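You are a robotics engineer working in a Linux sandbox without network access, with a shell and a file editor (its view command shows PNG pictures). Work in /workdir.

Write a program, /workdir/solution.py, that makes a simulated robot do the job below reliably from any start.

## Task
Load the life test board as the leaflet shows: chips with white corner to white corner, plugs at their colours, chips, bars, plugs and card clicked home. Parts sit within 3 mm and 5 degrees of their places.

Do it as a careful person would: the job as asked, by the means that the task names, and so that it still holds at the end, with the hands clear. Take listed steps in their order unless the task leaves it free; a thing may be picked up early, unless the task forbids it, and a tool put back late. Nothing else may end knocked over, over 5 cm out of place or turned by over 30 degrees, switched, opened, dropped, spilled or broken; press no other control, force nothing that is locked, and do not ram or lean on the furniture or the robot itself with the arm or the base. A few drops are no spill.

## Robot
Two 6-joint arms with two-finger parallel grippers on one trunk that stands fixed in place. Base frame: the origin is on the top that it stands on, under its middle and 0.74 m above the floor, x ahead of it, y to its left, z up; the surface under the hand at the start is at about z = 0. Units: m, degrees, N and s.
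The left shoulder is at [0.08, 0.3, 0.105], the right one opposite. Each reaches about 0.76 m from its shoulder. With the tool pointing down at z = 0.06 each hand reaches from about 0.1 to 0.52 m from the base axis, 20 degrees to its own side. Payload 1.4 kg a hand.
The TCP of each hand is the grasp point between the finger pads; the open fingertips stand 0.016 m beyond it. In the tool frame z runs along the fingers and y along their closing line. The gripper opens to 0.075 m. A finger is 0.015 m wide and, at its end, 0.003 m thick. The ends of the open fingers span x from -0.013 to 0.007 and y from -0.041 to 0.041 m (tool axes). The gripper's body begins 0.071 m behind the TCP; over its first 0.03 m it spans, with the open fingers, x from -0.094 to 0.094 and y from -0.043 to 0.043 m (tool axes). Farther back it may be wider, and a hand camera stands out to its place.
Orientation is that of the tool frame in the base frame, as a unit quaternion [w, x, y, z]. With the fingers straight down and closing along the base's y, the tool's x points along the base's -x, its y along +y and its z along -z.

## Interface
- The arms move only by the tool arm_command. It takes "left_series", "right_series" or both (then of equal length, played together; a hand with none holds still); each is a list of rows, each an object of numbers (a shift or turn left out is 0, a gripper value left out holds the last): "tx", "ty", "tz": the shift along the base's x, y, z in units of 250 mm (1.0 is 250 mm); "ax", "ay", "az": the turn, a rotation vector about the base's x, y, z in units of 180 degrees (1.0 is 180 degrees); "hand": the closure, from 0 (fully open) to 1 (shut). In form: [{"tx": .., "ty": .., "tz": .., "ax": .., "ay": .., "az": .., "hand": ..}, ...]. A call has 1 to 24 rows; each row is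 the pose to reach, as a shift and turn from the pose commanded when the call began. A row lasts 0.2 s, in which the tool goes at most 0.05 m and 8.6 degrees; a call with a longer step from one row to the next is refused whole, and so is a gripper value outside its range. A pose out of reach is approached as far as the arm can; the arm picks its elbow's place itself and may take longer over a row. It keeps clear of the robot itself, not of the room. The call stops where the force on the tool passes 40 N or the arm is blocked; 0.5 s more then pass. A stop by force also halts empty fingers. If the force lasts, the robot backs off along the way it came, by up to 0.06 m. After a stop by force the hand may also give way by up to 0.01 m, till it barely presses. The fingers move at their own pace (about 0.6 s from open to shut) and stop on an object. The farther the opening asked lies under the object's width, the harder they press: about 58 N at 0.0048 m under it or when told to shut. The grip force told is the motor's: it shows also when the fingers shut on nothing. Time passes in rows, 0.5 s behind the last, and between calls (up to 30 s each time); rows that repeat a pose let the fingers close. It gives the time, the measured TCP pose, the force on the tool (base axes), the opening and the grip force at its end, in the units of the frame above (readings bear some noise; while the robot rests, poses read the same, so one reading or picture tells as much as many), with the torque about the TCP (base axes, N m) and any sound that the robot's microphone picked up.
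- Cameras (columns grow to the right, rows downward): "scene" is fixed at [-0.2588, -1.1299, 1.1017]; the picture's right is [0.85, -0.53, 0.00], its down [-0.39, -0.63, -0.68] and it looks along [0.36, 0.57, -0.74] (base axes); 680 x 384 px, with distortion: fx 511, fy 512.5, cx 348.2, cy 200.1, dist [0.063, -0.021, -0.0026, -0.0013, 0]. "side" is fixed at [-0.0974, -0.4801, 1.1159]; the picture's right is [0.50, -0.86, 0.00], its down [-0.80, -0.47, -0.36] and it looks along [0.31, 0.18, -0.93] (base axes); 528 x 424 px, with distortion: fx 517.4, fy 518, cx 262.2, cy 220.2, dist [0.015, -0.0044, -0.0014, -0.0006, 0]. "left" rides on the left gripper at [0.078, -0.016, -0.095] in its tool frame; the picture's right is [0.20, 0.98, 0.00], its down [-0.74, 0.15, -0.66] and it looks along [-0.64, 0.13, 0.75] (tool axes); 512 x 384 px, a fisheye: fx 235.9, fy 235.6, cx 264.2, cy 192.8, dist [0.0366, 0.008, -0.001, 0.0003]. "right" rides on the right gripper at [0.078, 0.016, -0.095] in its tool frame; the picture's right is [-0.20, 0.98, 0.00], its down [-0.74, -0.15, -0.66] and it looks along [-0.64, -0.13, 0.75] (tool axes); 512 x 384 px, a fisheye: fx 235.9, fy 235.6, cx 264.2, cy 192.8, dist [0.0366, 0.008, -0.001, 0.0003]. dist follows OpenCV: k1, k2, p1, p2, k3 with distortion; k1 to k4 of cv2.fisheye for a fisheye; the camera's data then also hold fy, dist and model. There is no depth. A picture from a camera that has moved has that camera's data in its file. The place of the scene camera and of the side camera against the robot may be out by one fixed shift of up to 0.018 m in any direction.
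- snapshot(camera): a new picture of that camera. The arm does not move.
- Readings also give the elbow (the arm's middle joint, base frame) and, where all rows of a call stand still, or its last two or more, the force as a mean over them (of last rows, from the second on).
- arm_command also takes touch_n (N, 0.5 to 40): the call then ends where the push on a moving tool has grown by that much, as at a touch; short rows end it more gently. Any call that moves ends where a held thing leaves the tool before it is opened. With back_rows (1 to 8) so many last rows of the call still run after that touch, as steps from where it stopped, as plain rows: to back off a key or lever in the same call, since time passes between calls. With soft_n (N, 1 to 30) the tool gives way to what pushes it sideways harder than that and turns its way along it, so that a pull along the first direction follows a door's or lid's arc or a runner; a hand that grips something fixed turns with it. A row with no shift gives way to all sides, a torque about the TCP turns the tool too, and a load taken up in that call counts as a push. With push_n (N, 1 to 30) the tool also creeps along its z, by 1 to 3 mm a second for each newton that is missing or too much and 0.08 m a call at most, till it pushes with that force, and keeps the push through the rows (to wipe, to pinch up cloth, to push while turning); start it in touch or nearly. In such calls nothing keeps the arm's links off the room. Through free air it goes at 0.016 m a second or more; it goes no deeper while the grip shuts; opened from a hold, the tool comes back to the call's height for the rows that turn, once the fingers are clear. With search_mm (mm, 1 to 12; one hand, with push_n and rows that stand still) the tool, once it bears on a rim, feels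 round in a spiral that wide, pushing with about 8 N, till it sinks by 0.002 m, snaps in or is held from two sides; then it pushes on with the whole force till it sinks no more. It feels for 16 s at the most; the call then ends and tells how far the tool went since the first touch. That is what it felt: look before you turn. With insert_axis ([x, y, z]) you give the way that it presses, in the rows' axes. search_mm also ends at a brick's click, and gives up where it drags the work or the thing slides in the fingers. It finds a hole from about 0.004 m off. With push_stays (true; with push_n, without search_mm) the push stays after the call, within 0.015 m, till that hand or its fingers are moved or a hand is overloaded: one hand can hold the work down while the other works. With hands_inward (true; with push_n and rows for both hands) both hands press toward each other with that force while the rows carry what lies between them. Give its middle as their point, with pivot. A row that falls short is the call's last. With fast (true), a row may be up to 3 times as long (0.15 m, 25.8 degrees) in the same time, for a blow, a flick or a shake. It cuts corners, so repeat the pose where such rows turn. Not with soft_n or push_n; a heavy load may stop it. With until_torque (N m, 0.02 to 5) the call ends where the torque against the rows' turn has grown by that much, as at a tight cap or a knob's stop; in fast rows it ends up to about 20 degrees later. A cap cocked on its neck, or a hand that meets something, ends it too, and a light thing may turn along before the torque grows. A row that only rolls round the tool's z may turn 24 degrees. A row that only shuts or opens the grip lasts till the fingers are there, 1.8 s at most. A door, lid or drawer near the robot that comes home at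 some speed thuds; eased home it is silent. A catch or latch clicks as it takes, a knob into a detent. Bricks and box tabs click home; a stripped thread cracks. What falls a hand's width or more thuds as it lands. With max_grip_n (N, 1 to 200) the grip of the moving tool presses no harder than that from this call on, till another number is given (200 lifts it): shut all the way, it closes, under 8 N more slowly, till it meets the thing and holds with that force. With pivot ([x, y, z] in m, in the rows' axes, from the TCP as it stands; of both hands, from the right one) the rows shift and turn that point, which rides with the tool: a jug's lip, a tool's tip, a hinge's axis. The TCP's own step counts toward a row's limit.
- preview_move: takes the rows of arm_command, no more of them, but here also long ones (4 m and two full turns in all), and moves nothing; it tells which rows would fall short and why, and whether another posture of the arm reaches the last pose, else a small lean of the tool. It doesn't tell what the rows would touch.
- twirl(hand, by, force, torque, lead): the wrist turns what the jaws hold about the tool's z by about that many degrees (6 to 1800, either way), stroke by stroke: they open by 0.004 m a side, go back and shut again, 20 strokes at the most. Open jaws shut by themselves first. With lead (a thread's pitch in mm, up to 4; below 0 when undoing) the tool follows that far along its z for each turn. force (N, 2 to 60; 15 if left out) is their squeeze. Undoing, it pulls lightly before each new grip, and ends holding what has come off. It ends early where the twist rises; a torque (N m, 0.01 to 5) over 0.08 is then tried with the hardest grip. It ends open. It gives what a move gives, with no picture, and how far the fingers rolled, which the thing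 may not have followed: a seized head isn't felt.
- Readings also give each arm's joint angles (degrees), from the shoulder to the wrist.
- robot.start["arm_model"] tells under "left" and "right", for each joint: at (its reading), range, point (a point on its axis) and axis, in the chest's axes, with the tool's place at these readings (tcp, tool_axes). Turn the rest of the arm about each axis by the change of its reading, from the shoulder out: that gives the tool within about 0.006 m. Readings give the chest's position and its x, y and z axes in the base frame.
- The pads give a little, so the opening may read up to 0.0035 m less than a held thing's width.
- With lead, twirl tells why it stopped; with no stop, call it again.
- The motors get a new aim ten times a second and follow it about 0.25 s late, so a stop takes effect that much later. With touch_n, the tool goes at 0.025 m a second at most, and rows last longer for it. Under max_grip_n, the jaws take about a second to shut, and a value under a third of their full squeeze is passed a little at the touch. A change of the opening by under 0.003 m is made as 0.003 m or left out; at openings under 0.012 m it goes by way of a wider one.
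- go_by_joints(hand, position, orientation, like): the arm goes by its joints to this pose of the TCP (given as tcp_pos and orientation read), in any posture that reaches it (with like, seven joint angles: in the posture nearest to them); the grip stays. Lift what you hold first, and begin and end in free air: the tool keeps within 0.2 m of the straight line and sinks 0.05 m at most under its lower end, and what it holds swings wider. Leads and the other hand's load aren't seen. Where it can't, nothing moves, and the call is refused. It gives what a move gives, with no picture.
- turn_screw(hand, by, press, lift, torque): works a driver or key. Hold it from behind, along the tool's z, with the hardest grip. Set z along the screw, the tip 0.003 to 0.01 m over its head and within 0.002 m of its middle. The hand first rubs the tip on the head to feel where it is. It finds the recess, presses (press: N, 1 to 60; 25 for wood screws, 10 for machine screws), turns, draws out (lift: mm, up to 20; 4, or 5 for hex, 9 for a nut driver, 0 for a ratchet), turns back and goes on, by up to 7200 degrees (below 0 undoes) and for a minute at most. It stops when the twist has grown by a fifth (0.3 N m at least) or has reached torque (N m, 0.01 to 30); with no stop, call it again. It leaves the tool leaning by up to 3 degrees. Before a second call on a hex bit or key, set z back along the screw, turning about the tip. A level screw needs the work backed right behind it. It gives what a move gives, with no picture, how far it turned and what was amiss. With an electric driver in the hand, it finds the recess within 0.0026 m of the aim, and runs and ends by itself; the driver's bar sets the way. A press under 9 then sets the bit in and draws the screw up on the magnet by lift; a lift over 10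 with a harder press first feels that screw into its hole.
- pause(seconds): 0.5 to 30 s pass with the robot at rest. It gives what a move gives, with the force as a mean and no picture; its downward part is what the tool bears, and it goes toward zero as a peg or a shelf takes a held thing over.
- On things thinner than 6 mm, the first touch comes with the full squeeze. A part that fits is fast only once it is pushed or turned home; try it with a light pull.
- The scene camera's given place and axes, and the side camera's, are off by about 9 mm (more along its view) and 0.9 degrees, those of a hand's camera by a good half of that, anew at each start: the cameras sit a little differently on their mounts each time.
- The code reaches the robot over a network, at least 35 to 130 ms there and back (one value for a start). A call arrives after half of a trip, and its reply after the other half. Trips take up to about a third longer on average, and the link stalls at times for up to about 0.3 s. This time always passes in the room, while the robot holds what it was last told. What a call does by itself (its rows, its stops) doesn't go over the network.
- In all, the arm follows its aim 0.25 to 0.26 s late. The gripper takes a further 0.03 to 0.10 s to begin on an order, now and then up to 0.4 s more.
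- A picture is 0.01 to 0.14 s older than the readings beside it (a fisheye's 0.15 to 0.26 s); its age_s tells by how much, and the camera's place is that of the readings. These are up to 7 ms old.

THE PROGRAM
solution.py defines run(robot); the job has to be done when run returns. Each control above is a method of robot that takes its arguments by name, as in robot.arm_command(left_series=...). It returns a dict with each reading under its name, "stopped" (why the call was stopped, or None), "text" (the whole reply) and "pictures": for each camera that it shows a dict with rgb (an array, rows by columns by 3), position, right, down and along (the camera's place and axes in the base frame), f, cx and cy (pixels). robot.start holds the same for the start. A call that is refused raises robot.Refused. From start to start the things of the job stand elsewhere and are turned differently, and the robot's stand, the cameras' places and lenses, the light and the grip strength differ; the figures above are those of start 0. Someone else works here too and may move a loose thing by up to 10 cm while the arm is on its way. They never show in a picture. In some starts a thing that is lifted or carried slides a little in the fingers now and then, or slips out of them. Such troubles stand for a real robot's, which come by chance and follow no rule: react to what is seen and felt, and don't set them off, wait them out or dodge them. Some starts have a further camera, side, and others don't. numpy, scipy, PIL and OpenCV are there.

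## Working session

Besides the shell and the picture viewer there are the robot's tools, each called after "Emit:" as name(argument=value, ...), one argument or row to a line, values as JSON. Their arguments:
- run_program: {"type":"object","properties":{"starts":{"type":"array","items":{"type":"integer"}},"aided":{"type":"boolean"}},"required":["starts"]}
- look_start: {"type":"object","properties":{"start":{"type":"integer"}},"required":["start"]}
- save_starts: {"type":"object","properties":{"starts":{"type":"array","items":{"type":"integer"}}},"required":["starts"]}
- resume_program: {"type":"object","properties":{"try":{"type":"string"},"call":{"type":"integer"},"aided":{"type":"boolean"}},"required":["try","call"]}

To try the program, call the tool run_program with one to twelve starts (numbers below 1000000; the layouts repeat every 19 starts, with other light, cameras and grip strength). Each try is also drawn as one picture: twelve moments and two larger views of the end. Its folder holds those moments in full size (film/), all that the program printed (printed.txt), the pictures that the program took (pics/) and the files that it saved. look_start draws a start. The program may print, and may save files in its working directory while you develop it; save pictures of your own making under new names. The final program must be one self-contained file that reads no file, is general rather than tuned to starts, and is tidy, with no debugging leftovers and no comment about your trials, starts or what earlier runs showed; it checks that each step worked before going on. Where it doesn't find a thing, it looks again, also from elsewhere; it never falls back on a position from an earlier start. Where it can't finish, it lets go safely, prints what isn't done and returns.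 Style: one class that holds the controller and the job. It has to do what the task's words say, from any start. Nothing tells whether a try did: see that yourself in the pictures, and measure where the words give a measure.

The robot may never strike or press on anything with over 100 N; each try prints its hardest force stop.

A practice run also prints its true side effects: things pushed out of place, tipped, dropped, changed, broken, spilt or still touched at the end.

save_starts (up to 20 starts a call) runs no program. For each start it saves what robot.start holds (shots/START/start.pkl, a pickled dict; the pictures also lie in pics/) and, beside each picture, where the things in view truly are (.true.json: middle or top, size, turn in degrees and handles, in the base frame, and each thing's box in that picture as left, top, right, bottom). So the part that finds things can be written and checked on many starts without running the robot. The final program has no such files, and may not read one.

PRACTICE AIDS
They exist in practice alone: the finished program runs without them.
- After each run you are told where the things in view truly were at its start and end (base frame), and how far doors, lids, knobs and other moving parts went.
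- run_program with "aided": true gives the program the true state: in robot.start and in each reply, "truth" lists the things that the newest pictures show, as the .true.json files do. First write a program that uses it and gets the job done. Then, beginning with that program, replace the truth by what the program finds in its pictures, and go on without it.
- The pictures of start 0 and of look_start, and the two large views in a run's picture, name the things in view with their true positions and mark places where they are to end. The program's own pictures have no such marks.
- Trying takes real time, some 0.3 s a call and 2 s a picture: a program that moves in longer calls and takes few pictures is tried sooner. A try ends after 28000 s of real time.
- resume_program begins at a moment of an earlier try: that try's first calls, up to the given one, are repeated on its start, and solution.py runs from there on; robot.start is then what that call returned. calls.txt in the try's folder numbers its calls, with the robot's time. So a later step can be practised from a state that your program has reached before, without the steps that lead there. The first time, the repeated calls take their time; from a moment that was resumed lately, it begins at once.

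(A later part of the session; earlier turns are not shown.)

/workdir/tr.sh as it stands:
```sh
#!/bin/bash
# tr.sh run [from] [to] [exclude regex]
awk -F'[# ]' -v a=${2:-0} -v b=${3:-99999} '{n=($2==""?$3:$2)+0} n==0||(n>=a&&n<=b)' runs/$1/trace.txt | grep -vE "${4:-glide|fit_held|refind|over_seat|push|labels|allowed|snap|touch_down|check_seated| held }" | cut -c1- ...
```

Emit:
resume_program(
  try="034_start147",
  call=668,
)

```text
start 147: the program ran to its end; ended at 1073 s after 132 calls; force stops 0; side effects: none; picture: runs/035_start147/film.png
truly, at the start (base frame, m): heat sink middle [0.442, 0.554, 0.013], turned -95.0 degrees; heat sink middle [-0.031, 0.502, 0.013], turned 80.0 degrees; heat sink middle [0.314, 0.401, 0.013], turned 141.0 degrees; ceramic chip middle [0.19, 0.605, 0.017], turned -96.0 degrees; clamp bar middle [0.315, -0.092, 0.006], turned -108.0 degrees; red load plug middle [-0.059, -0.082, 0.007], turned 26.0 degrees; ceramic chip middle [0.183, 0.53, 0.017], turned -96.0 degrees; clamp bar middle [0.225, -0.163, 0.006], turned 99.0 degrees; yellow load plug middle [0.062, 0.141, 0.007], turned 70.0 degrees; ceramic chip middle [0.175, 0.456, 0.017], turned -96.0 degrees; clamp bar middle [0.193, -0.262, 0.006], turned 95.0 degrees; white load plug middle [0.025, -0.096, 0.007], turned -30.0 degrees; pattern card middle [0.3, -0.018, 0.032], turned -123.0 degrees; board leaflet middle [0.508, 0.107, 0.133], turned -83.0 degrees; chip stand middle [0.183, 0.53, 0.006], turned -96.0 degrees; card block middle [0.301, -0.017, 0.007], turned -123.0 degrees
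truly, at the end (base frame, m): heat sink middle [0.205, 0.28, 0.045], turned -90.0 degrees; heat sink middle [0.206, 0.2, 0.045], turned -90.0 degrees; heat sink middle [0.207, 0.119, 0.045], turned 90.0 degrees; ceramic chip middle [0.206, 0.28, 0.028], turned -90.0 degrees; clamp bar middle [0.206, 0.28, 0.064], turned -89.0 degrees; red load plug middle [0.139, 0.28, 0.032], turned -90.0 degrees; ceramic chip middle [0.206, 0.2, 0.028], turned -90.0 degrees; clamp bar middle [0.206, 0.2, 0.064], turned -90.0 degrees; yellow load plug middle [0.139, 0.2, 0.032], turned -89.0 degrees; ceramic chip middle [0.206, 0.12, 0.028], turned -90.0 degrees; clamp bar middle [0.206, 0.12, 0.064], turned -90.0 degrees; white load plug middle [0.139, 0.12, 0.032], turned -90.0 degrees; pattern card middle [0.206, 0.066, 0.046], turned -90.0 degrees; chip stand middle [0.183, 0.53, 0.006], turned -96.0 degrees
```

```bash
cd /workdir; W=130 ./tr.sh 035_start147 684 760 "refind|labels|fit_held|over_seat"; W=130 ./tr.sh 034_start144 743 765 "labels"; grep -E " survey " runs/034_start144/trace.txt | grep -oE "red\([^)]*\)[0-9.]*"; W=130 ./tr.sh 034_start144 1044 1078 "labels|glide|survey"
```

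```text
#687 t914 glide free off [0.7 -2.8 -3.7] rot [-0. 0. 0.1] F [-0.3, 1.5, 0.6]
#688 t916 glide free off [0.3 -0.1 -2.9] rot [0. 0.3 0.1] F [-0.4, 3.9, 0.3]
#691 t918 glide free off [-1.1 0.6 -2.5] rot [-0.2 0.1 -0.2] F [0.8, 6.9, 1.4]
#692 t918 glide free off [-0.2 -0.5 -1.6] rot [0.1 0.1 0.1] F [0.9, 5.9, 0.4]
#693 t920 glide touch off [-1.4 2. 7.6] rot [-0.1 -0.7 -0.3] F [0.3, 2.4, 0.5]
#695 t921 touch_down red plug RIM [1.8 -0. 0.5 0.1 0.2 0.3]
#696 t922 glide touch off [-0.2 -0.4 -2.] rot [0. 0.2 0.1] F [0.5, -0.8, 0.0]
#699 t924 glide free off [-2.3 0.1 0.5] rot [-0.1 -0.1 -0.2] F [-1.3, -1.4, 0.5]
#700 t925 glide free off [-0.9 -0.1 -1.4] rot [-0.1 0.2 -0.2] F [-0.2, 0.1, 1.1]
#701 t927 glide touch off [-0.7 1.8 8.8] rot [0. -0.7 -0.2] F [0.9, 3.0, 3.2]
#703 t928 touch_down red plug RIM [2. 1.4 0.2 0.2 -0.1 0.]
#704 t929 glide touch off [-2.3 -1.5 -3.2] rot [-0.1 0.2 -0.1] F [0.1, -2.8, -1.9]
#707 t931 glide free off [-0.2 1.7 0.2] rot [0. -0.2 -0.3] F [-0.6, -3.9, -0.9]
#708 t932 glide free off [0.3 -0.7 -1.4] rot [-0. 0. 0.1] F [0.4, 4.7, 1.2]
#709 t933 glide touch off [-1.6 1.7 5.8] rot [-0.2 -0.7 -0.1] F [0.4, 0.5, 5.1]
#711 t934 touch_down red plug [0. 0. 0.] [-1.3 0.3 -2.4 -0.6 0.6 -0.1]
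#712 t936 glide touch off [0.3 0.7 6.7] rot [-0.1 -0.5 0.1] F [0.7, -3.0, 4.7]
 #715 arm_command {'right hand out of reach, approached as far as the arm can': "row 8 (row 8: the arm would meet the robot's body
#718 t942 push 0N off [1. -0.2 0.2] F [0.7, -5.5, -3.1]
#720 t944 glide touch off [1. -1. 0.] rot [0. -0. -0.1] F [-0.5, -4.8, -1.9]
#724 t948 check_seated red plug [-2.2 0.5 4.2 -0.6 2.7 0.6] m1.00
#725 t949 glide free off [-0.3 -0.5 -0.3] rot [0. 0.3 -0.2] F [0.1, 3.9, 0.9]
#726 t950 glide free off [-0.6 0.3 1.8] rot [0. -0. 0.1] F [0.5, 1.8, -0.3]
#727 t951 glide free off [0.3 1.5 1.3] rot [-0.3 -0.3 -0.2] F [0.4, 2.9, 0.3]
#728 t952 glide touch off [-0.5 1.8 4.6] rot [-0.3 -0.3 -0.1] F [0.4, 1.2, 1.1]
#729 t957 push 10N off [-1. -4.8 -8.3] F [-0.5, 1.4, 9.5]
#730 t961 push 18N off [-1.9 -7.4 -12.2] F [0.0, 0.8, 16.9]
#731 t964 push 25N off [-3.4 -10. -17.2] F [-1.2, 0.0, 22.2]
 #732 arm_command {'stopped': 'stopped in row 11 (right hand): the arm was blocked (hand on something outside); the commanded pose
#734 t969 push 0N off [-1.6 -0.5 -2.7] F [0.7, 1.7, 0.3]
#735 t971 glide touch off [0.5 -1.1 -3.] rot [-0. 0.2 0.1] F [-1.4, -5.6, -1.1]
#735 TROUBLE Trouble("the part doesn't click") < load step make_fast
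#738 t973 check_seated red plug [-1.9 0. 2.2 1.8 5.4 0.9] m0.78
#739 t975 glide free off [-1.6 -1.1 -1.4] rot [0.1 0.2 0.2] F [-0.8, -1.3, -1.3]
#740 t976 glide free off [-0.5 -1. 0.6] rot [0.1 -0.2 -0.3] F [1.3, 5.5, 0.7]
#741 t977 glide free off [-0.7 0.8 2.3] rot [0.1 -0.3 -0.2] F [-1.3, -4.7, -1.3]
#742 t978 glide touch off [0.8 -0.4 -0.7] rot [-0.1 0. 0.1] F [-1.2, -2.5, 0.5]
#743 t982 push 10N off [-0.7 -1.8 -3.9] F [-1.5, -1.8, 7.8]
#744 t986 push 18N off [-1.8 -3.3 -6.9] F [-1.3, -2.3, 16.0]
 #745 arm_command {'heard': 'snap'}
#745 t989 push 25N off [-2. -4.4 -13.5] F [-1.1, 3.6, 20.9]
#747 t999 push 0N off [-0.6 1.3 -2.5] F [0.0, 1.0, -0.2]
#748 t1001 glide touch off [1. -0.3 -1.6] rot [0. 0.2 0.1] F [-2.3, -3.3, 0.0]
#748 t1001 plan pattern card (298,-20,4,y56) price 1.3 left skew0 open62 w44 tilt 0>0 to (206,66,18,y90) seat
#756 t1025 glide free off [1. -1.7 1.] rot [-0. -0.5 0.] F [0.4, -0.4, 0.7]
#757 t1026 glide free off [1.1 -1.6 0.7] rot [-0.1 -0.5 -0.2] F [2.5, -1.9, 0.5]
#760 t1028 glide free off [1.3 -0.6 0.3] rot [-0. -0.5 0.1] F [2.0, -2.6, 1.0]
END cpu 15 missing [0, 0, 0, 0, 0, 0, 0]
#743 t998 glide touch off [0.9 -0.5 0.4] rot [0.4 -0.3 -0.2] F [-0.5, -0.5, -1.3]
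#743 t998 plan red plug (260,-70,0,y180) price 10.9 right skew0 open32 w14 tilt 34>34 to (138,279,18,y-90) seat
#747 t1008 refind moved 4.0 (262,-67,-1,y-180) dz-0.9 0.91
#748 t1009 glide free off [0.7 0.3 1.1] rot [-0.2 -0.1 0.] F [-0.1, -0.9, 0.5]
#749 t1010 glide free off [0.7 -0. -0.8] rot [0.1 0.2 -0.1] F [0.5, 0.0, 2.2]
#751 t1011 refind moved 1.0 (262,-67,-0,y-180) dz-0.4 0.89
#752 t1012 glide free off [-0.3 -0.6 0.4] rot [0. 0.1 0.1] F [0.6, -0.3, 1.2]
#753 t1012 glide free off [0.6 -0.2 1.] rot [0.1 0.1 -0.2] F [0.7, -0.9, 0.6]
#754 t1014 glide touch off [0.4 0.6 0.4] rot [0. 0.1 0.3] F [0.5, -0.9, 0.7]
#756 t1016 glide touch off [1.1 -1.7 -0.9] rot [0.2 0. 0.] F [-0.6, 0.6, -0.7]
#758 t1017 fit_held [-0. 0.2 1.7 0.2 0.1 0.] w13.2 m0.94
#758 t1017 plan red plug (262,-67,0,y-180) price 8.3 right held w14 tilt 34>34 to (138,279,18,y-90) seat
 #759 arm_command {'stopped': 'stopped in row 5 (right hand): the held thing left the tool; the commanded pose is now the measured
#760 TROUBLE Trouble('the move was stopped') < load step insert enter go_to travel send
END cpu 247 MB 351 missing [0, 0, 0, 0, 0, 1, 1]
red(26,-160,7,y-79)0.69
red(141,-95,7,y94)0.68
red(177,-91,7,y-85)0.74
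red(177,-92,7,y-85)0.71
red(141,-94,7,y95)0.74
red(191,-35,28,y29,UD)0.60
red(191,-35,28,y29,UD)0.63
#1044 t1364 plan red plug (141,-94,7,y95) price 36.6 right skew0 open44 w26 tilt 35>55 to (190,-35,0,y-150) spot
#1049 t1384 refind moved 4.3 (138,-93,4,y95) dz-2.6 0.71
#1053 t1388 refind moved 1.7 (139,-94,3,y95) dz-3.5 0.68
#1060 t1395 fit_held [-0.6 0.1 -0.1 0. 0.3 0.2] w25.1 m0.68
#1060 t1395 plan red plug (139,-94,7,y95) price 30.9 right held w26 tilt 35>55 to (190,-35,0,y-150) spot
#1063 t1401 fit_held [-0.2 3.9 0.1 -0.4 0.3 0.2] w25.1 m0.62
#1072 t1411 plan red plug (190,-35,0,y-150) price 13.1 right skew0 open24 w14 tilt 34>34 to (139,278,18,y-90) seat
#1076 t1418 refind moved 33.1 (193,-35,26,y-150,UD) dz-1.5 0.70
#1076 TROUBLE Trouble('the part needs another grip') < load step pick
#1077 t1420 plan red plug (193,-34,28,y-150,UD) price inf left
END cpu 247 MB 351 missing [0, 0, 0, 0, 0, 1, 1]
```

```bash
cd /workdir && cat mk.sh && wc -l src/*.py && cat src/p_job.py
```

```text
#!/bin/bash
# mk.sh [dev file] [extra line]: builds solution.py
cd /workdir; cat src/[a-y]_*.py > solution.py
if [ -n "$1" ]; then cat "$1" >> solution.py; echo "$2" >> solution.py; else cat src/z_*.py >> solution.py; fi
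python -m py_compile solution.py
   89 src/a_geom.py
   96 src/b_solid.py
  163 src/c_models.py
  221 src/d_vision.py
  143 src/e_search.py
  104 src/f_arm.py
  204 src/g_map.py
  161 src/m_control.py
  192 src/n_see.py
   89 src/o_plan.py
  313 src/p_job.py
    2 src/z_run.py
 1777 total
    # ------------------------------------------------------------ handling

    def refind(self, view, part, seen=None):
        """Corrects a loose part's place by a close picture. Gives its pose as seen, and how far it was out."""
        kind, place = part.kind, part.place if seen is None else seen
        fits = [fit_resting(view, kind, part.place, place), refit(view, part, place)]
        fits[0].score += 0.06
        fits[1].score += 0.03
        fits += [find_part(view, kind, blob, self.rests(kind)) for blob in blobs(view, kind)
                 if seen is None and np.linalg.norm(blob.spot - middle_of(part)) < 0.03]
        found = max(filter(None, fits), key=lambda found: found.score)
        if found.score < DOUBTFUL:
            self.forget(part)
            self.take_stock([view], kind)
            raise Trouble("the part isn't where it was")
        moves = np.linalg.norm(apply(found.seen @ kind.twins, kind.skin) - apply(place, kind.skin), axis=-1).max(1)
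        part.place, part.score = found.place @ kind.twins[moves.argmin()], found.score
        return found.seen @ kind.twins[moves.argmin()], moves.min()

    def forget(self, part):
        self.parts = [other for other in self.parts if other is not part]

    def mind_neighbours(self, view, part):
        """Corrects the places of the things round a part by a close picture."""
        for other in self.parts:
            if other.seat is None and 0 < np.linalg.norm(middle_of(other) - middle_of(part)) < 0.12:
                found = refit(view, other, other.place)
                other.place = found.place if found.score > SURE else other.place
        self.map_ground(view, strays=True)

    def fit_held(self, view, others=()):
        """Measures how the part lies in the fingers. Once that has been gauged by touch, only a clear slide counts."""
        arm, part = view.arm, view.arm.held
        closing = np.abs(part.grip[:3, 1]) > 0.7
        sigma = spread(np.where(closing, 0.5, 2), np.where(closing, 1.5, 1))
        found = fit_part(view, part.kind, part.sight, sigma, others, prior=part.first_sight)
        if found.matched < 0.55:
            x, z, angle = combinations(*[np.linspace(-1, 1, 7)] * 3)
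            places = inverse(part.grip @ shift(0.012 * x, 0, 0.012 * z) @ turn("y", 24 * angle) @ arm.mount)
            scores = paint_evidence(view, surface_spots(view, part.kind.shape, part.sight, view.blockers), places)
            fits = [fit_part(view, part.kind, place, 3 * sigma, others) for place in places[np.argsort(-scores)[:5]]]
            fits = [other for other in fits if other.evidence >= found.evidence]
            slid = max(fits, key=lambda other: other.matched * other.count, default=found)
            if slid.matched * slid.count > 1.3 * found.matched * found.count:
                found, part.first_sight = slid, slid.place
        if max(found.matched, found.evidence) < 0.3:
            raise Trouble("the part doesn't lie in the fingers as it should")
        distance, angle = apart(part.sight, found.place)
        if not part.gauged or distance > 0.005 or angle > 7:
            part.sight, part.grip, part.gauged = found.place, inverse(arm.mount @ found.place), False

    def pick(self, part, move):
        arm, planned, seen = move.arm, part.place, part.place
        for _ in range(3):
            self.go_to(arm, seen @ move.start, 0.035, move.opening)
            view, aimed = self.look(arm), seen
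            seen = self.refind(view, part)[0]
            self.mind_neighbours(view, part)
            cost = work_costs(arm, (part.place @ move.start)[None], move.opening - 4, self.maps(arm, part), 0)
            if apart(planned, part.place)[1] > 30 or np.isinf(cost):
                raise Trouble("the part needs another grip")
            if apart(aimed, seen)[0] < 0.015:
                break
        self.lower(arm, seen @ move.start, 26, 18)
        seen, moved = self.refind(self.look(arm), part, seen)
        if moved > 0.008:
            raise Trouble("the part has moved")
        self.lower(arm, seen @ move.start, 11, 5)
        self.glide(arm, seen @ move.start, 0.005, free=False)
        arm.source = self.tool(arm)
        self.set_fingers(arm, 0)
        if not -5 < self.opening(arm) - move.width < 3:
            self.set_fingers(arm, move.opening)
            raise Trouble("the fingers didn't close on the part")
        arm.held, part.width, part.failures, part.gauged = part, move.width, 0, False
        part.grip = move.grip @ from_twist(to_twist(inverse(seen @ move.start) @ arm.source) * (1, 0, 1, 0, 1, 0))
        part.first_sight = part.sight = inverse(part.grip @ arm.mount)
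        self.rise(arm)
        self.fit_held(self.look(arm))

    def release(self, arm, gap):
        part, arm.held = arm.held, None
        self.set_fingers(arm, part.width + gap)

    def put_down(self, arm, place, rest=None):
        """Sets the held part down and lets it go, to stay there or to tip over to a `rest`."""
        part = arm.held
        self.go_to(arm, place @ part.grip, 0.025)
        self.fit_held(self.look(arm))
        self.lower(arm, place @ part.grip, 14, 6)
        self.settle(arm, place @ part.grip)
        part.place = place if rest is None else rest
        self.release(arm, PICK_GAP)
        self.rise(arm)
        self.setbacks += 0.3

    def see_board(self, arm):
        """A new picture, and the board's pose in its camera's frame."""
        view = self.look(arm)
        for rough in (False, True):
            board = self.sight_board(view, rough)
            if board is not None:
                if np.linalg.norm((board - self.board)[:3, 3]) > 0.003:
                    board = inverse(view.place) @ board
                    self.calibrate([view])
                    return view, board
                return view, inverse(view.place) @ board
        raise Trouble("the board isn't seen")

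    def over_seat(self, arm, seat):
        """Where a picture shows the seat, and the held part's pose in the seat's frame."""
        view, board = self.see_board(arm)
        self.fit_held(view, [(BOARD, board)] + self.loaded(board))
        return view.place @ board @ seat, inverse(arm.held.grip @ arm.mount @ board @ seat)

    def touch_down(self, arm, seat, aside):
        """Lines the held part up over its seat's mouth and sets it down lightly; then as `over_seat`."""
        kind = arm.held.kind
        goal = self.over_seat(arm, seat)[0] @ shift(z=kind.mouth) @ aside @ arm.held.grip
        self.lower(arm, goal, 5.5, 3)
        for _ in range(3):
            if np.hypot(*((self.tool(arm) - goal) @ inverse(arm.held.grip))[:2, 3]) > 0.9 * MM:
                self.lower(arm, goal, 3)
        self.glide(arm, shift(z=-kind.dip) @ goal, 0.002, free=False)
        return self.over_seat(arm, seat)

    def gauge(self, arm, seat):
        """Measures the held part's distance from the camera, which a picture tells poorly, by setting it on the rim."""
        part = arm.held
        offset = self.touch_down(arm, seat, shift(0.0035, 0.0035))[1]
        camera = (offset @ part.grip @ arm.mount)[2, 3]
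        scale = (camera - part.kind.mouth) / (camera - offset[2, 3])
        if abs(scale - 1) < 0.05 and 0.002 < np.abs(offset[:2, 3]).max() < 0.008:
            part.grip, part.gauged = inverse(arm.mount @ pose(part.sight[:3, :3], part.sight[:3, 3] * scale)), True

    def enter(self, arm, seat):
        """Lets the held part into its guides, and gives the seat as seen.

        While the part lands on their rim, it is tried anew at the likeliest of the offsets that haven't been ruled out.
        """
        part, kind = arm.held, arm.held.kind
        mouth, part.gauged = shift(z=kind.mouth), False
        self.go_to(arm, self.board @ seat @ mouth @ part.grip, max(0.022, POST_TOP * MM + 0.01 - (seat @ mouth)[2, 3]))
        goal = self.over_seat(arm, seat)[0] @ mouth @ part.grip
        self.lower(arm, goal, max(15, (self.tool(arm) - goal)[2, 3] / MM - 8), 9)
        levers = np.array([1, 1, 0, 0, 0, np.abs(kind.skin[:, :2]).max()])
        offsets = np.stack(combinations(*[np.linspace(-3, 3, 25) * MM] * 2, 0, 0, 0, np.linspace(-2, 2, 9) * DEG), -1)
        odds, lag = np.exp(-0.5 * ((offsets / spread(1, 0.8)) ** 2).sum(1)), np.zeros(6)
        for _ in range(16):
            if kind.posts or part.gauged:
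                wanted = offsets[odds.argmax()]
                goal, offset = self.touch_down(arm, seat, from_twist(wanted + lag))
                if foot_height(kind, offset) < kind.mouth - 2 * MM if kind.posts else (
                        part.gauged and offset[2, 3] < kind.mouth - 1.4 * MM):
                    return goal
                odds *= 1 - 0.75 * np.exp(-0.5 * (((offsets - to_twist(offset)) * levers / (0.55 * MM)) ** 2).sum(1))
                lag[:2] = np.clip(lag[:2] + 0.35 * (wanted[:2] - offset[:2, 3]), -0.003, 0.003)
            else:
                self.gauge(arm, seat)
            self.rise(arm, 0.009)
        part.failures += 1
        raise Trouble("the part doesn't enter its seat")

    def press(self, arm, part, point):
        """Pushes down through a point, harder and harder till the part is heard to click."""
        tool = self.tool(arm)
        with suppress(Trouble):
            for force in (10, 18, 25, 31, 36):
                if not part.fast:
                    self.push(arm, tool, point, force)
        self.push(arm, tool, point, 0)

    def insert(self, arm, seat):
        part, kind = arm.held, arm.held.kind
        self.work, part.fast = part, False
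        goal = self.enter(arm, seat)
        if not kind.entry:
            self.glide(arm, goal @ shift(z=-0.002) @ part.grip, 0.004, free=False)
            if kind.catch:
                self.press(arm, part, self.over_seat(arm, seat)[0][:3, 3])
            if not part.fast and (kind is CARD or kind.posts and foot_height(kind, self.over_seat(arm, seat)[1]) > 4 * MM):
                self.rise(arm, kind.mouth + 0.01)
                raise Trouble("the part jams in its guides")
        part.seat, part.place, part.failures = seat, self.board @ seat, 0
        self.release(arm, RELEASE_GAP)
        self.rise(arm)

    def check_seated(self, arm, part):
        """Where a new picture shows a part's seat. A part that doesn't sit there, or never clicks, is loose again."""
        kind, (view, board) = part.kind, self.see_board(arm)
        others = [(BOARD, board)] + [(other.kind.shape, board @ other.seat) for other in self.parts
                                     if other.seat is not None and other is not part]
        expected = board @ part.seat @ shift(z=kind.catch)
        found = fit(view, kind.shape, expected, spread((1.5, 1.5, 2), 3), others)
        offset = inverse(expected) @ found.place
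        askew = foot_height(kind, offset) > 0.005 or apart(expected, found.place)[1] > (12 if is_plug(kind) else 3.5)
        if found.matched < 0.45 or askew or part.failures > 2:
            part.place, part.seat = levelled(kind, part.place @ shift(z=kind.mouth), part.place @ offset), None
            raise Trouble("the part doesn't sit in its seat")
        return view.place @ board @ part.seat

    def plan_press(self, top):
        """The arm and the tool's pose against a part's top to press it with. The motors' aim lies far below then."""
        tips = press_poses()
        costs = self.prices([self.maps(arm) for arm in self.arms], shift(z=0.003) @ top @ tips, 4)
        costs += [apart(self.tool(arm), top @ tips)[1] / 200 + (arm is not self.last_arm) for arm in self.arms]
        choices = []
        for side, index in zip(*np.unravel_index(np.argsort(costs, None)[:200], costs.shape)):
            arm, tip = self.arms[side], tips[index]
            room = self_room(arm, bearing_down(arm, top @ tip, top[:3, 3], (10, 20, 30)), finger_skin(0))
            choices.append((costs[side, index] + crowding(room - 5 * MM).mean(), arm, tip))
        cost, arm, tip = min(choices, key=lambda choice: choice[0])
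        if np.isinf(cost):
            raise Trouble("no way to press the part")
        return arm, tip

    def make_fast(self, part):
        """Checks a part that has been let go in its seat and, if it is to click, presses it with the shut fingers."""
        if not part.kind.catch:
            self.check_seated(self.last_arm, part)
            part.fast = True
            return
        top, self.work = shift(z=part.kind.skin[:, 2].max() + part.kind.catch), part
        arm, tip = self.plan_press(part.place @ top)
        self.go_to(arm, part.place @ top @ tip, 0.035, 0)
        goal = self.check_seated(arm, part) @ top
        self.lower(arm, goal @ tip, 18, 8, 4)
        self.glide(arm, goal @ tip, 0.003, free=False)
        self.press(arm, part, goal[:3, 3])
        self.rise(arm)
        if not part.fast:
            part.failures += 1
            raise Trouble("the part doesn't click")

    # ------------------------------------------------------------ the job

    def holder(self):
        return next((arm for arm in self.arms if arm.held), None)

    def missing(self, kind):
        """How many seats of a kind lack a part that sits fast."""
        return len(self.free_seats(kind)) + len(self.unfastened(kind))

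    def unfastened(self, kind):
        return [part for part in self.parts if part.kind is kind and part.seat is not None and not part.fast]

    def step(self, kind):
        """Takes a part of a kind one step further: off the table, to where it can be regripped, to its seat or home."""
        arm, self.work = self.holder(), None
        for part in self.unfastened(kind):
            return self.make_fast(part)
        for part in [arm.held] if arm else self.loose(kind):
            move = self.plan(part)
            if move:
                self.last_arm = move.arm
                if not arm:
                    return self.pick(part, move)
                return self.put_down(arm, move.place, move.rest) if move.seat is None else self.insert(arm, move.seat)
        if arm:
            return self.put_down(arm, arm.held.place)
        self.survey(self.chance.uniform(0.19, 0.25))
        self.setbacks += 1

    def recover(self):
        """Draws the hands up after trouble, and forgets a part that has left the fingers."""
        self.setbacks += 1
        for arm in self.arms:
            part = arm.held
            if part:
                part.failures += 1
                if self.opening(arm) < part.width - 6:
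                    arm.held = None
                    self.slipped.add(part.kind.name)
                    self.forget(part)
            if self.tool(arm)[2, 3] < 0.09:
                with suppress(Trouble):
                    self.rise(arm, 0.025)

    def load(self, kind):
        """Fills the seats of a kind, and tells whether that worked."""
        for left in range(self.missing(kind), 0, -1):
            self.setbacks = 0
            for _ in range(30):
                if self.missing(kind) < left or self.setbacks > 8:
                    break
                try:
                    self.step(kind)
                except (Trouble, self.robot.Refused):
                    self.recover()
            if self.missing(kind) >= left:
                return False
        return True

    def withdraw(self):
        """Lets go of whatever is held where it is safe, and takes the hands away."""
        for arm in self.arms:
            if arm.held:
                with suppress(Trouble):
                    self.put_down(arm, arm.held.place)
        for arm in self.arms:
            with suppress(Trouble):
                self.park(arm)

    def do_job(self):
        self.first_look()
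        self.survey()
        all(self.load(kind) for kind in KINDS)
        self.withdraw()
        for kind in KINDS:
            if self.missing(kind):
                print(f"Not done: {self.missing(kind)} x {kind.name}")
```

```bash
cd /workdir && cat src/o_plan.py src/z_run.py
```

```text
    # ------------------------------------------------------------ planning

    def lumps(self, moving=None):
        """The solids of everything on the table but the arms and a part that is about to be moved."""
        groups = [(MAST, np.eye(4)), (BOARD.solids, self.board), (LEAFLET_STEPS, self.leaflet)]
        groups += [(part.kind.shape.solids, part.place) for part in self.parts if part is not moving]
        return [apply(place, solid.corners) for solids, place in groups if place is not None for solid in solids]

    def maps(self, arm, moving=None, parked=True):
        """What stands in an arm's way, with the other arm parked or where it is."""
        other = self.arms[arm is self.arms[0]]
        idle = arm_lumps(other, other.parking if parked else self.motors(other))
        return height_maps(self.ground, self.lumps(moving) + idle)

    def free_places(self, part, rests, count):
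        """Poses for a part at some spots on bare table, well inside the area that the job's things stand on."""
        heights = height_maps(self.ground, self.lumps(part)).tight
        bare = paint_cells(np.zeros(MAP_SIZE, np.uint8), self.work_area, 1) & (self.ground == FREE) & (heights == 0)
        room = cv2.distanceTransform(bare, cv2.DIST_L2, 5) * CELL
        x, y = combinations(np.arange(0.05, 0.55, 0.035), np.arange(-0.7, 0.7, 0.035))
        spots = np.c_[x, y][room[cells(np.c_[x, y])] > np.abs(part.kind.skin[:, :2]).max() + 0.022]
        spots = spots[np.argsort(np.linalg.norm(spots - self.board[:2, 3], axis=1))[:count]]
        yaws = turn("z", np.arange(0, 360, 30))
        return (shift(*spots.T)[:, None, None] @ yaws[:, None] @ np.reshape(rests, (-1, 4, 4))).reshape(-1, 4, 4)

    def free_seats(self, kind):
        taken = [part.seat[:3, 3] for part in self.parts if part.kind is kind and part.seat is not None]
        seats = kind.seats
        if is_plug(kind):
            seats = [seats[linear_sum_assignment(-self.labels)[1][[plug.name for plug in PLUGS].index(kind.name)]]]
        return [seat for seat in seats if all(np.linalg.norm(seat[:3, 3] - other) > 0.01 for other in taken)]

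    def prices(self, maps, tools, openings, **terms):
        """For each arm, the costs of poses of the tool. After setbacks they are shaken, so that other ways get tried."""
        costs = np.array([work_costs(arm, tools, openings, its_maps, 0.3 if arm.held else 1, **terms)
                          for arm, its_maps in zip(self.arms, maps)])
        return costs + self.setbacks * self.chance.random(costs.shape)

    def table_prices(self, maps, places, tools, widths):
        """As `prices`, for each grip on a part at each of many places on the table."""
        return np.concatenate([self.prices(maps, some[:, None] @ tools, widths + PICK_GAP, roomy=True)
                               for some in np.split(places, range(100, len(places), 100))], 1)

    def ends(self, part, maps, tools, widths):
        """Where a part's way may end, and the price of each grip there: in a seat or, if it has fallen, tipped upright."""
        kind = part.kind
        if len(kind.leans) and not is_upright(part):
            rests = self.free_places(part, np.eye(4), 40)
            ends = [Record(place=rest @ lean, rest=rest, seat=None) for rest in rests for lean in kind.leans]
            return ends, self.table_prices(maps, (rests[:, None] @ kind.leans).reshape(-1, 4, 4), tools, widths)
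        seats = (np.array(self.free_seats(kind))[:, None] @ kind.twins).reshape(-1, 4, 4)
        goals = self.board @ shift(z=kind.entry) @ seats[:, None] @ tools
        prices = self.prices(maps, goals, widths + RELEASE_GAP, lift=max(0.035, kind.mouth + 0.018))
        return [Record(place=self.board @ seat, seat=seat) for seat in seats], 2 * prices

    def plan(self, part):
        """The next move of a loose or held part: the arm, the grip, and a seat or a place on the table. None if there is none."""
        kind, maps = part.kind, [self.maps(arm, part) for arm in self.arms]
        tools, widths, held = kind.grips, kind.widths, [arm.held is part for arm in self.arms]
        if any(held):
            tools, widths = np.r_[tools, [part.grip]], np.r_[widths, part.width]
            picks = np.full((2, 1, len(tools)), np.inf)
            picks[held, 0, -1] = 0
        else:
            starts, openings, extras = pick_poses(part)
            variants = self.prices(maps, starts, openings) + extras
            picks = variants.min(1, keepdims=True)
        goals, final = self.ends(part, maps, tools, widths)
        final[..., -1] += 50 * (any(held) and part.failures > 1)
        onward = final
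        if (picks + final).min(initial=np.inf) > REGRIP_PRICE:
            present = shift(*-middle_of(part)[:2]) @ part.place
            spots = self.free_places(part, [present] * (not is_upright(part)) + [np.eye(4)] * (kind is not CARD), 70)
            goals += [Record(place=spot, rest=spot, seat=None) for spot in spots]
            holds = self.table_prices(maps, spots, tools, widths)
            detours = REGRIP_PRICE + 2 * np.linalg.norm(spots[:, :3, 3] - (part.place + self.board)[:3, 3] / 2, axis=1)
            for _ in range(2):
                ways = (holds + onward.min(1, keepdims=True, initial=np.inf))[..., :len(kind.grips)] + kind.prices
                onward = np.concatenate([final, holds + (ways.min((0, 2)) + detours)[:, None]], 1)
        total = picks + onward
        if np.isinf(total).all():
            return None
        side, goal, grip = np.unravel_index(total.argmin(), total.shape)
        move = Record(price=total.min(), arm=self.arms[side], grip=tools[grip], width=widths[grip], **vars(goals[goal]))
        if not any(held):
            variant = variants[side, :, grip].argmin()
            move.start, move.opening = inverse(part.place) @ starts[variant, grip], openings[variant, grip]
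        return move

def run(robot):
    BoardLoader(robot).do_job()
```

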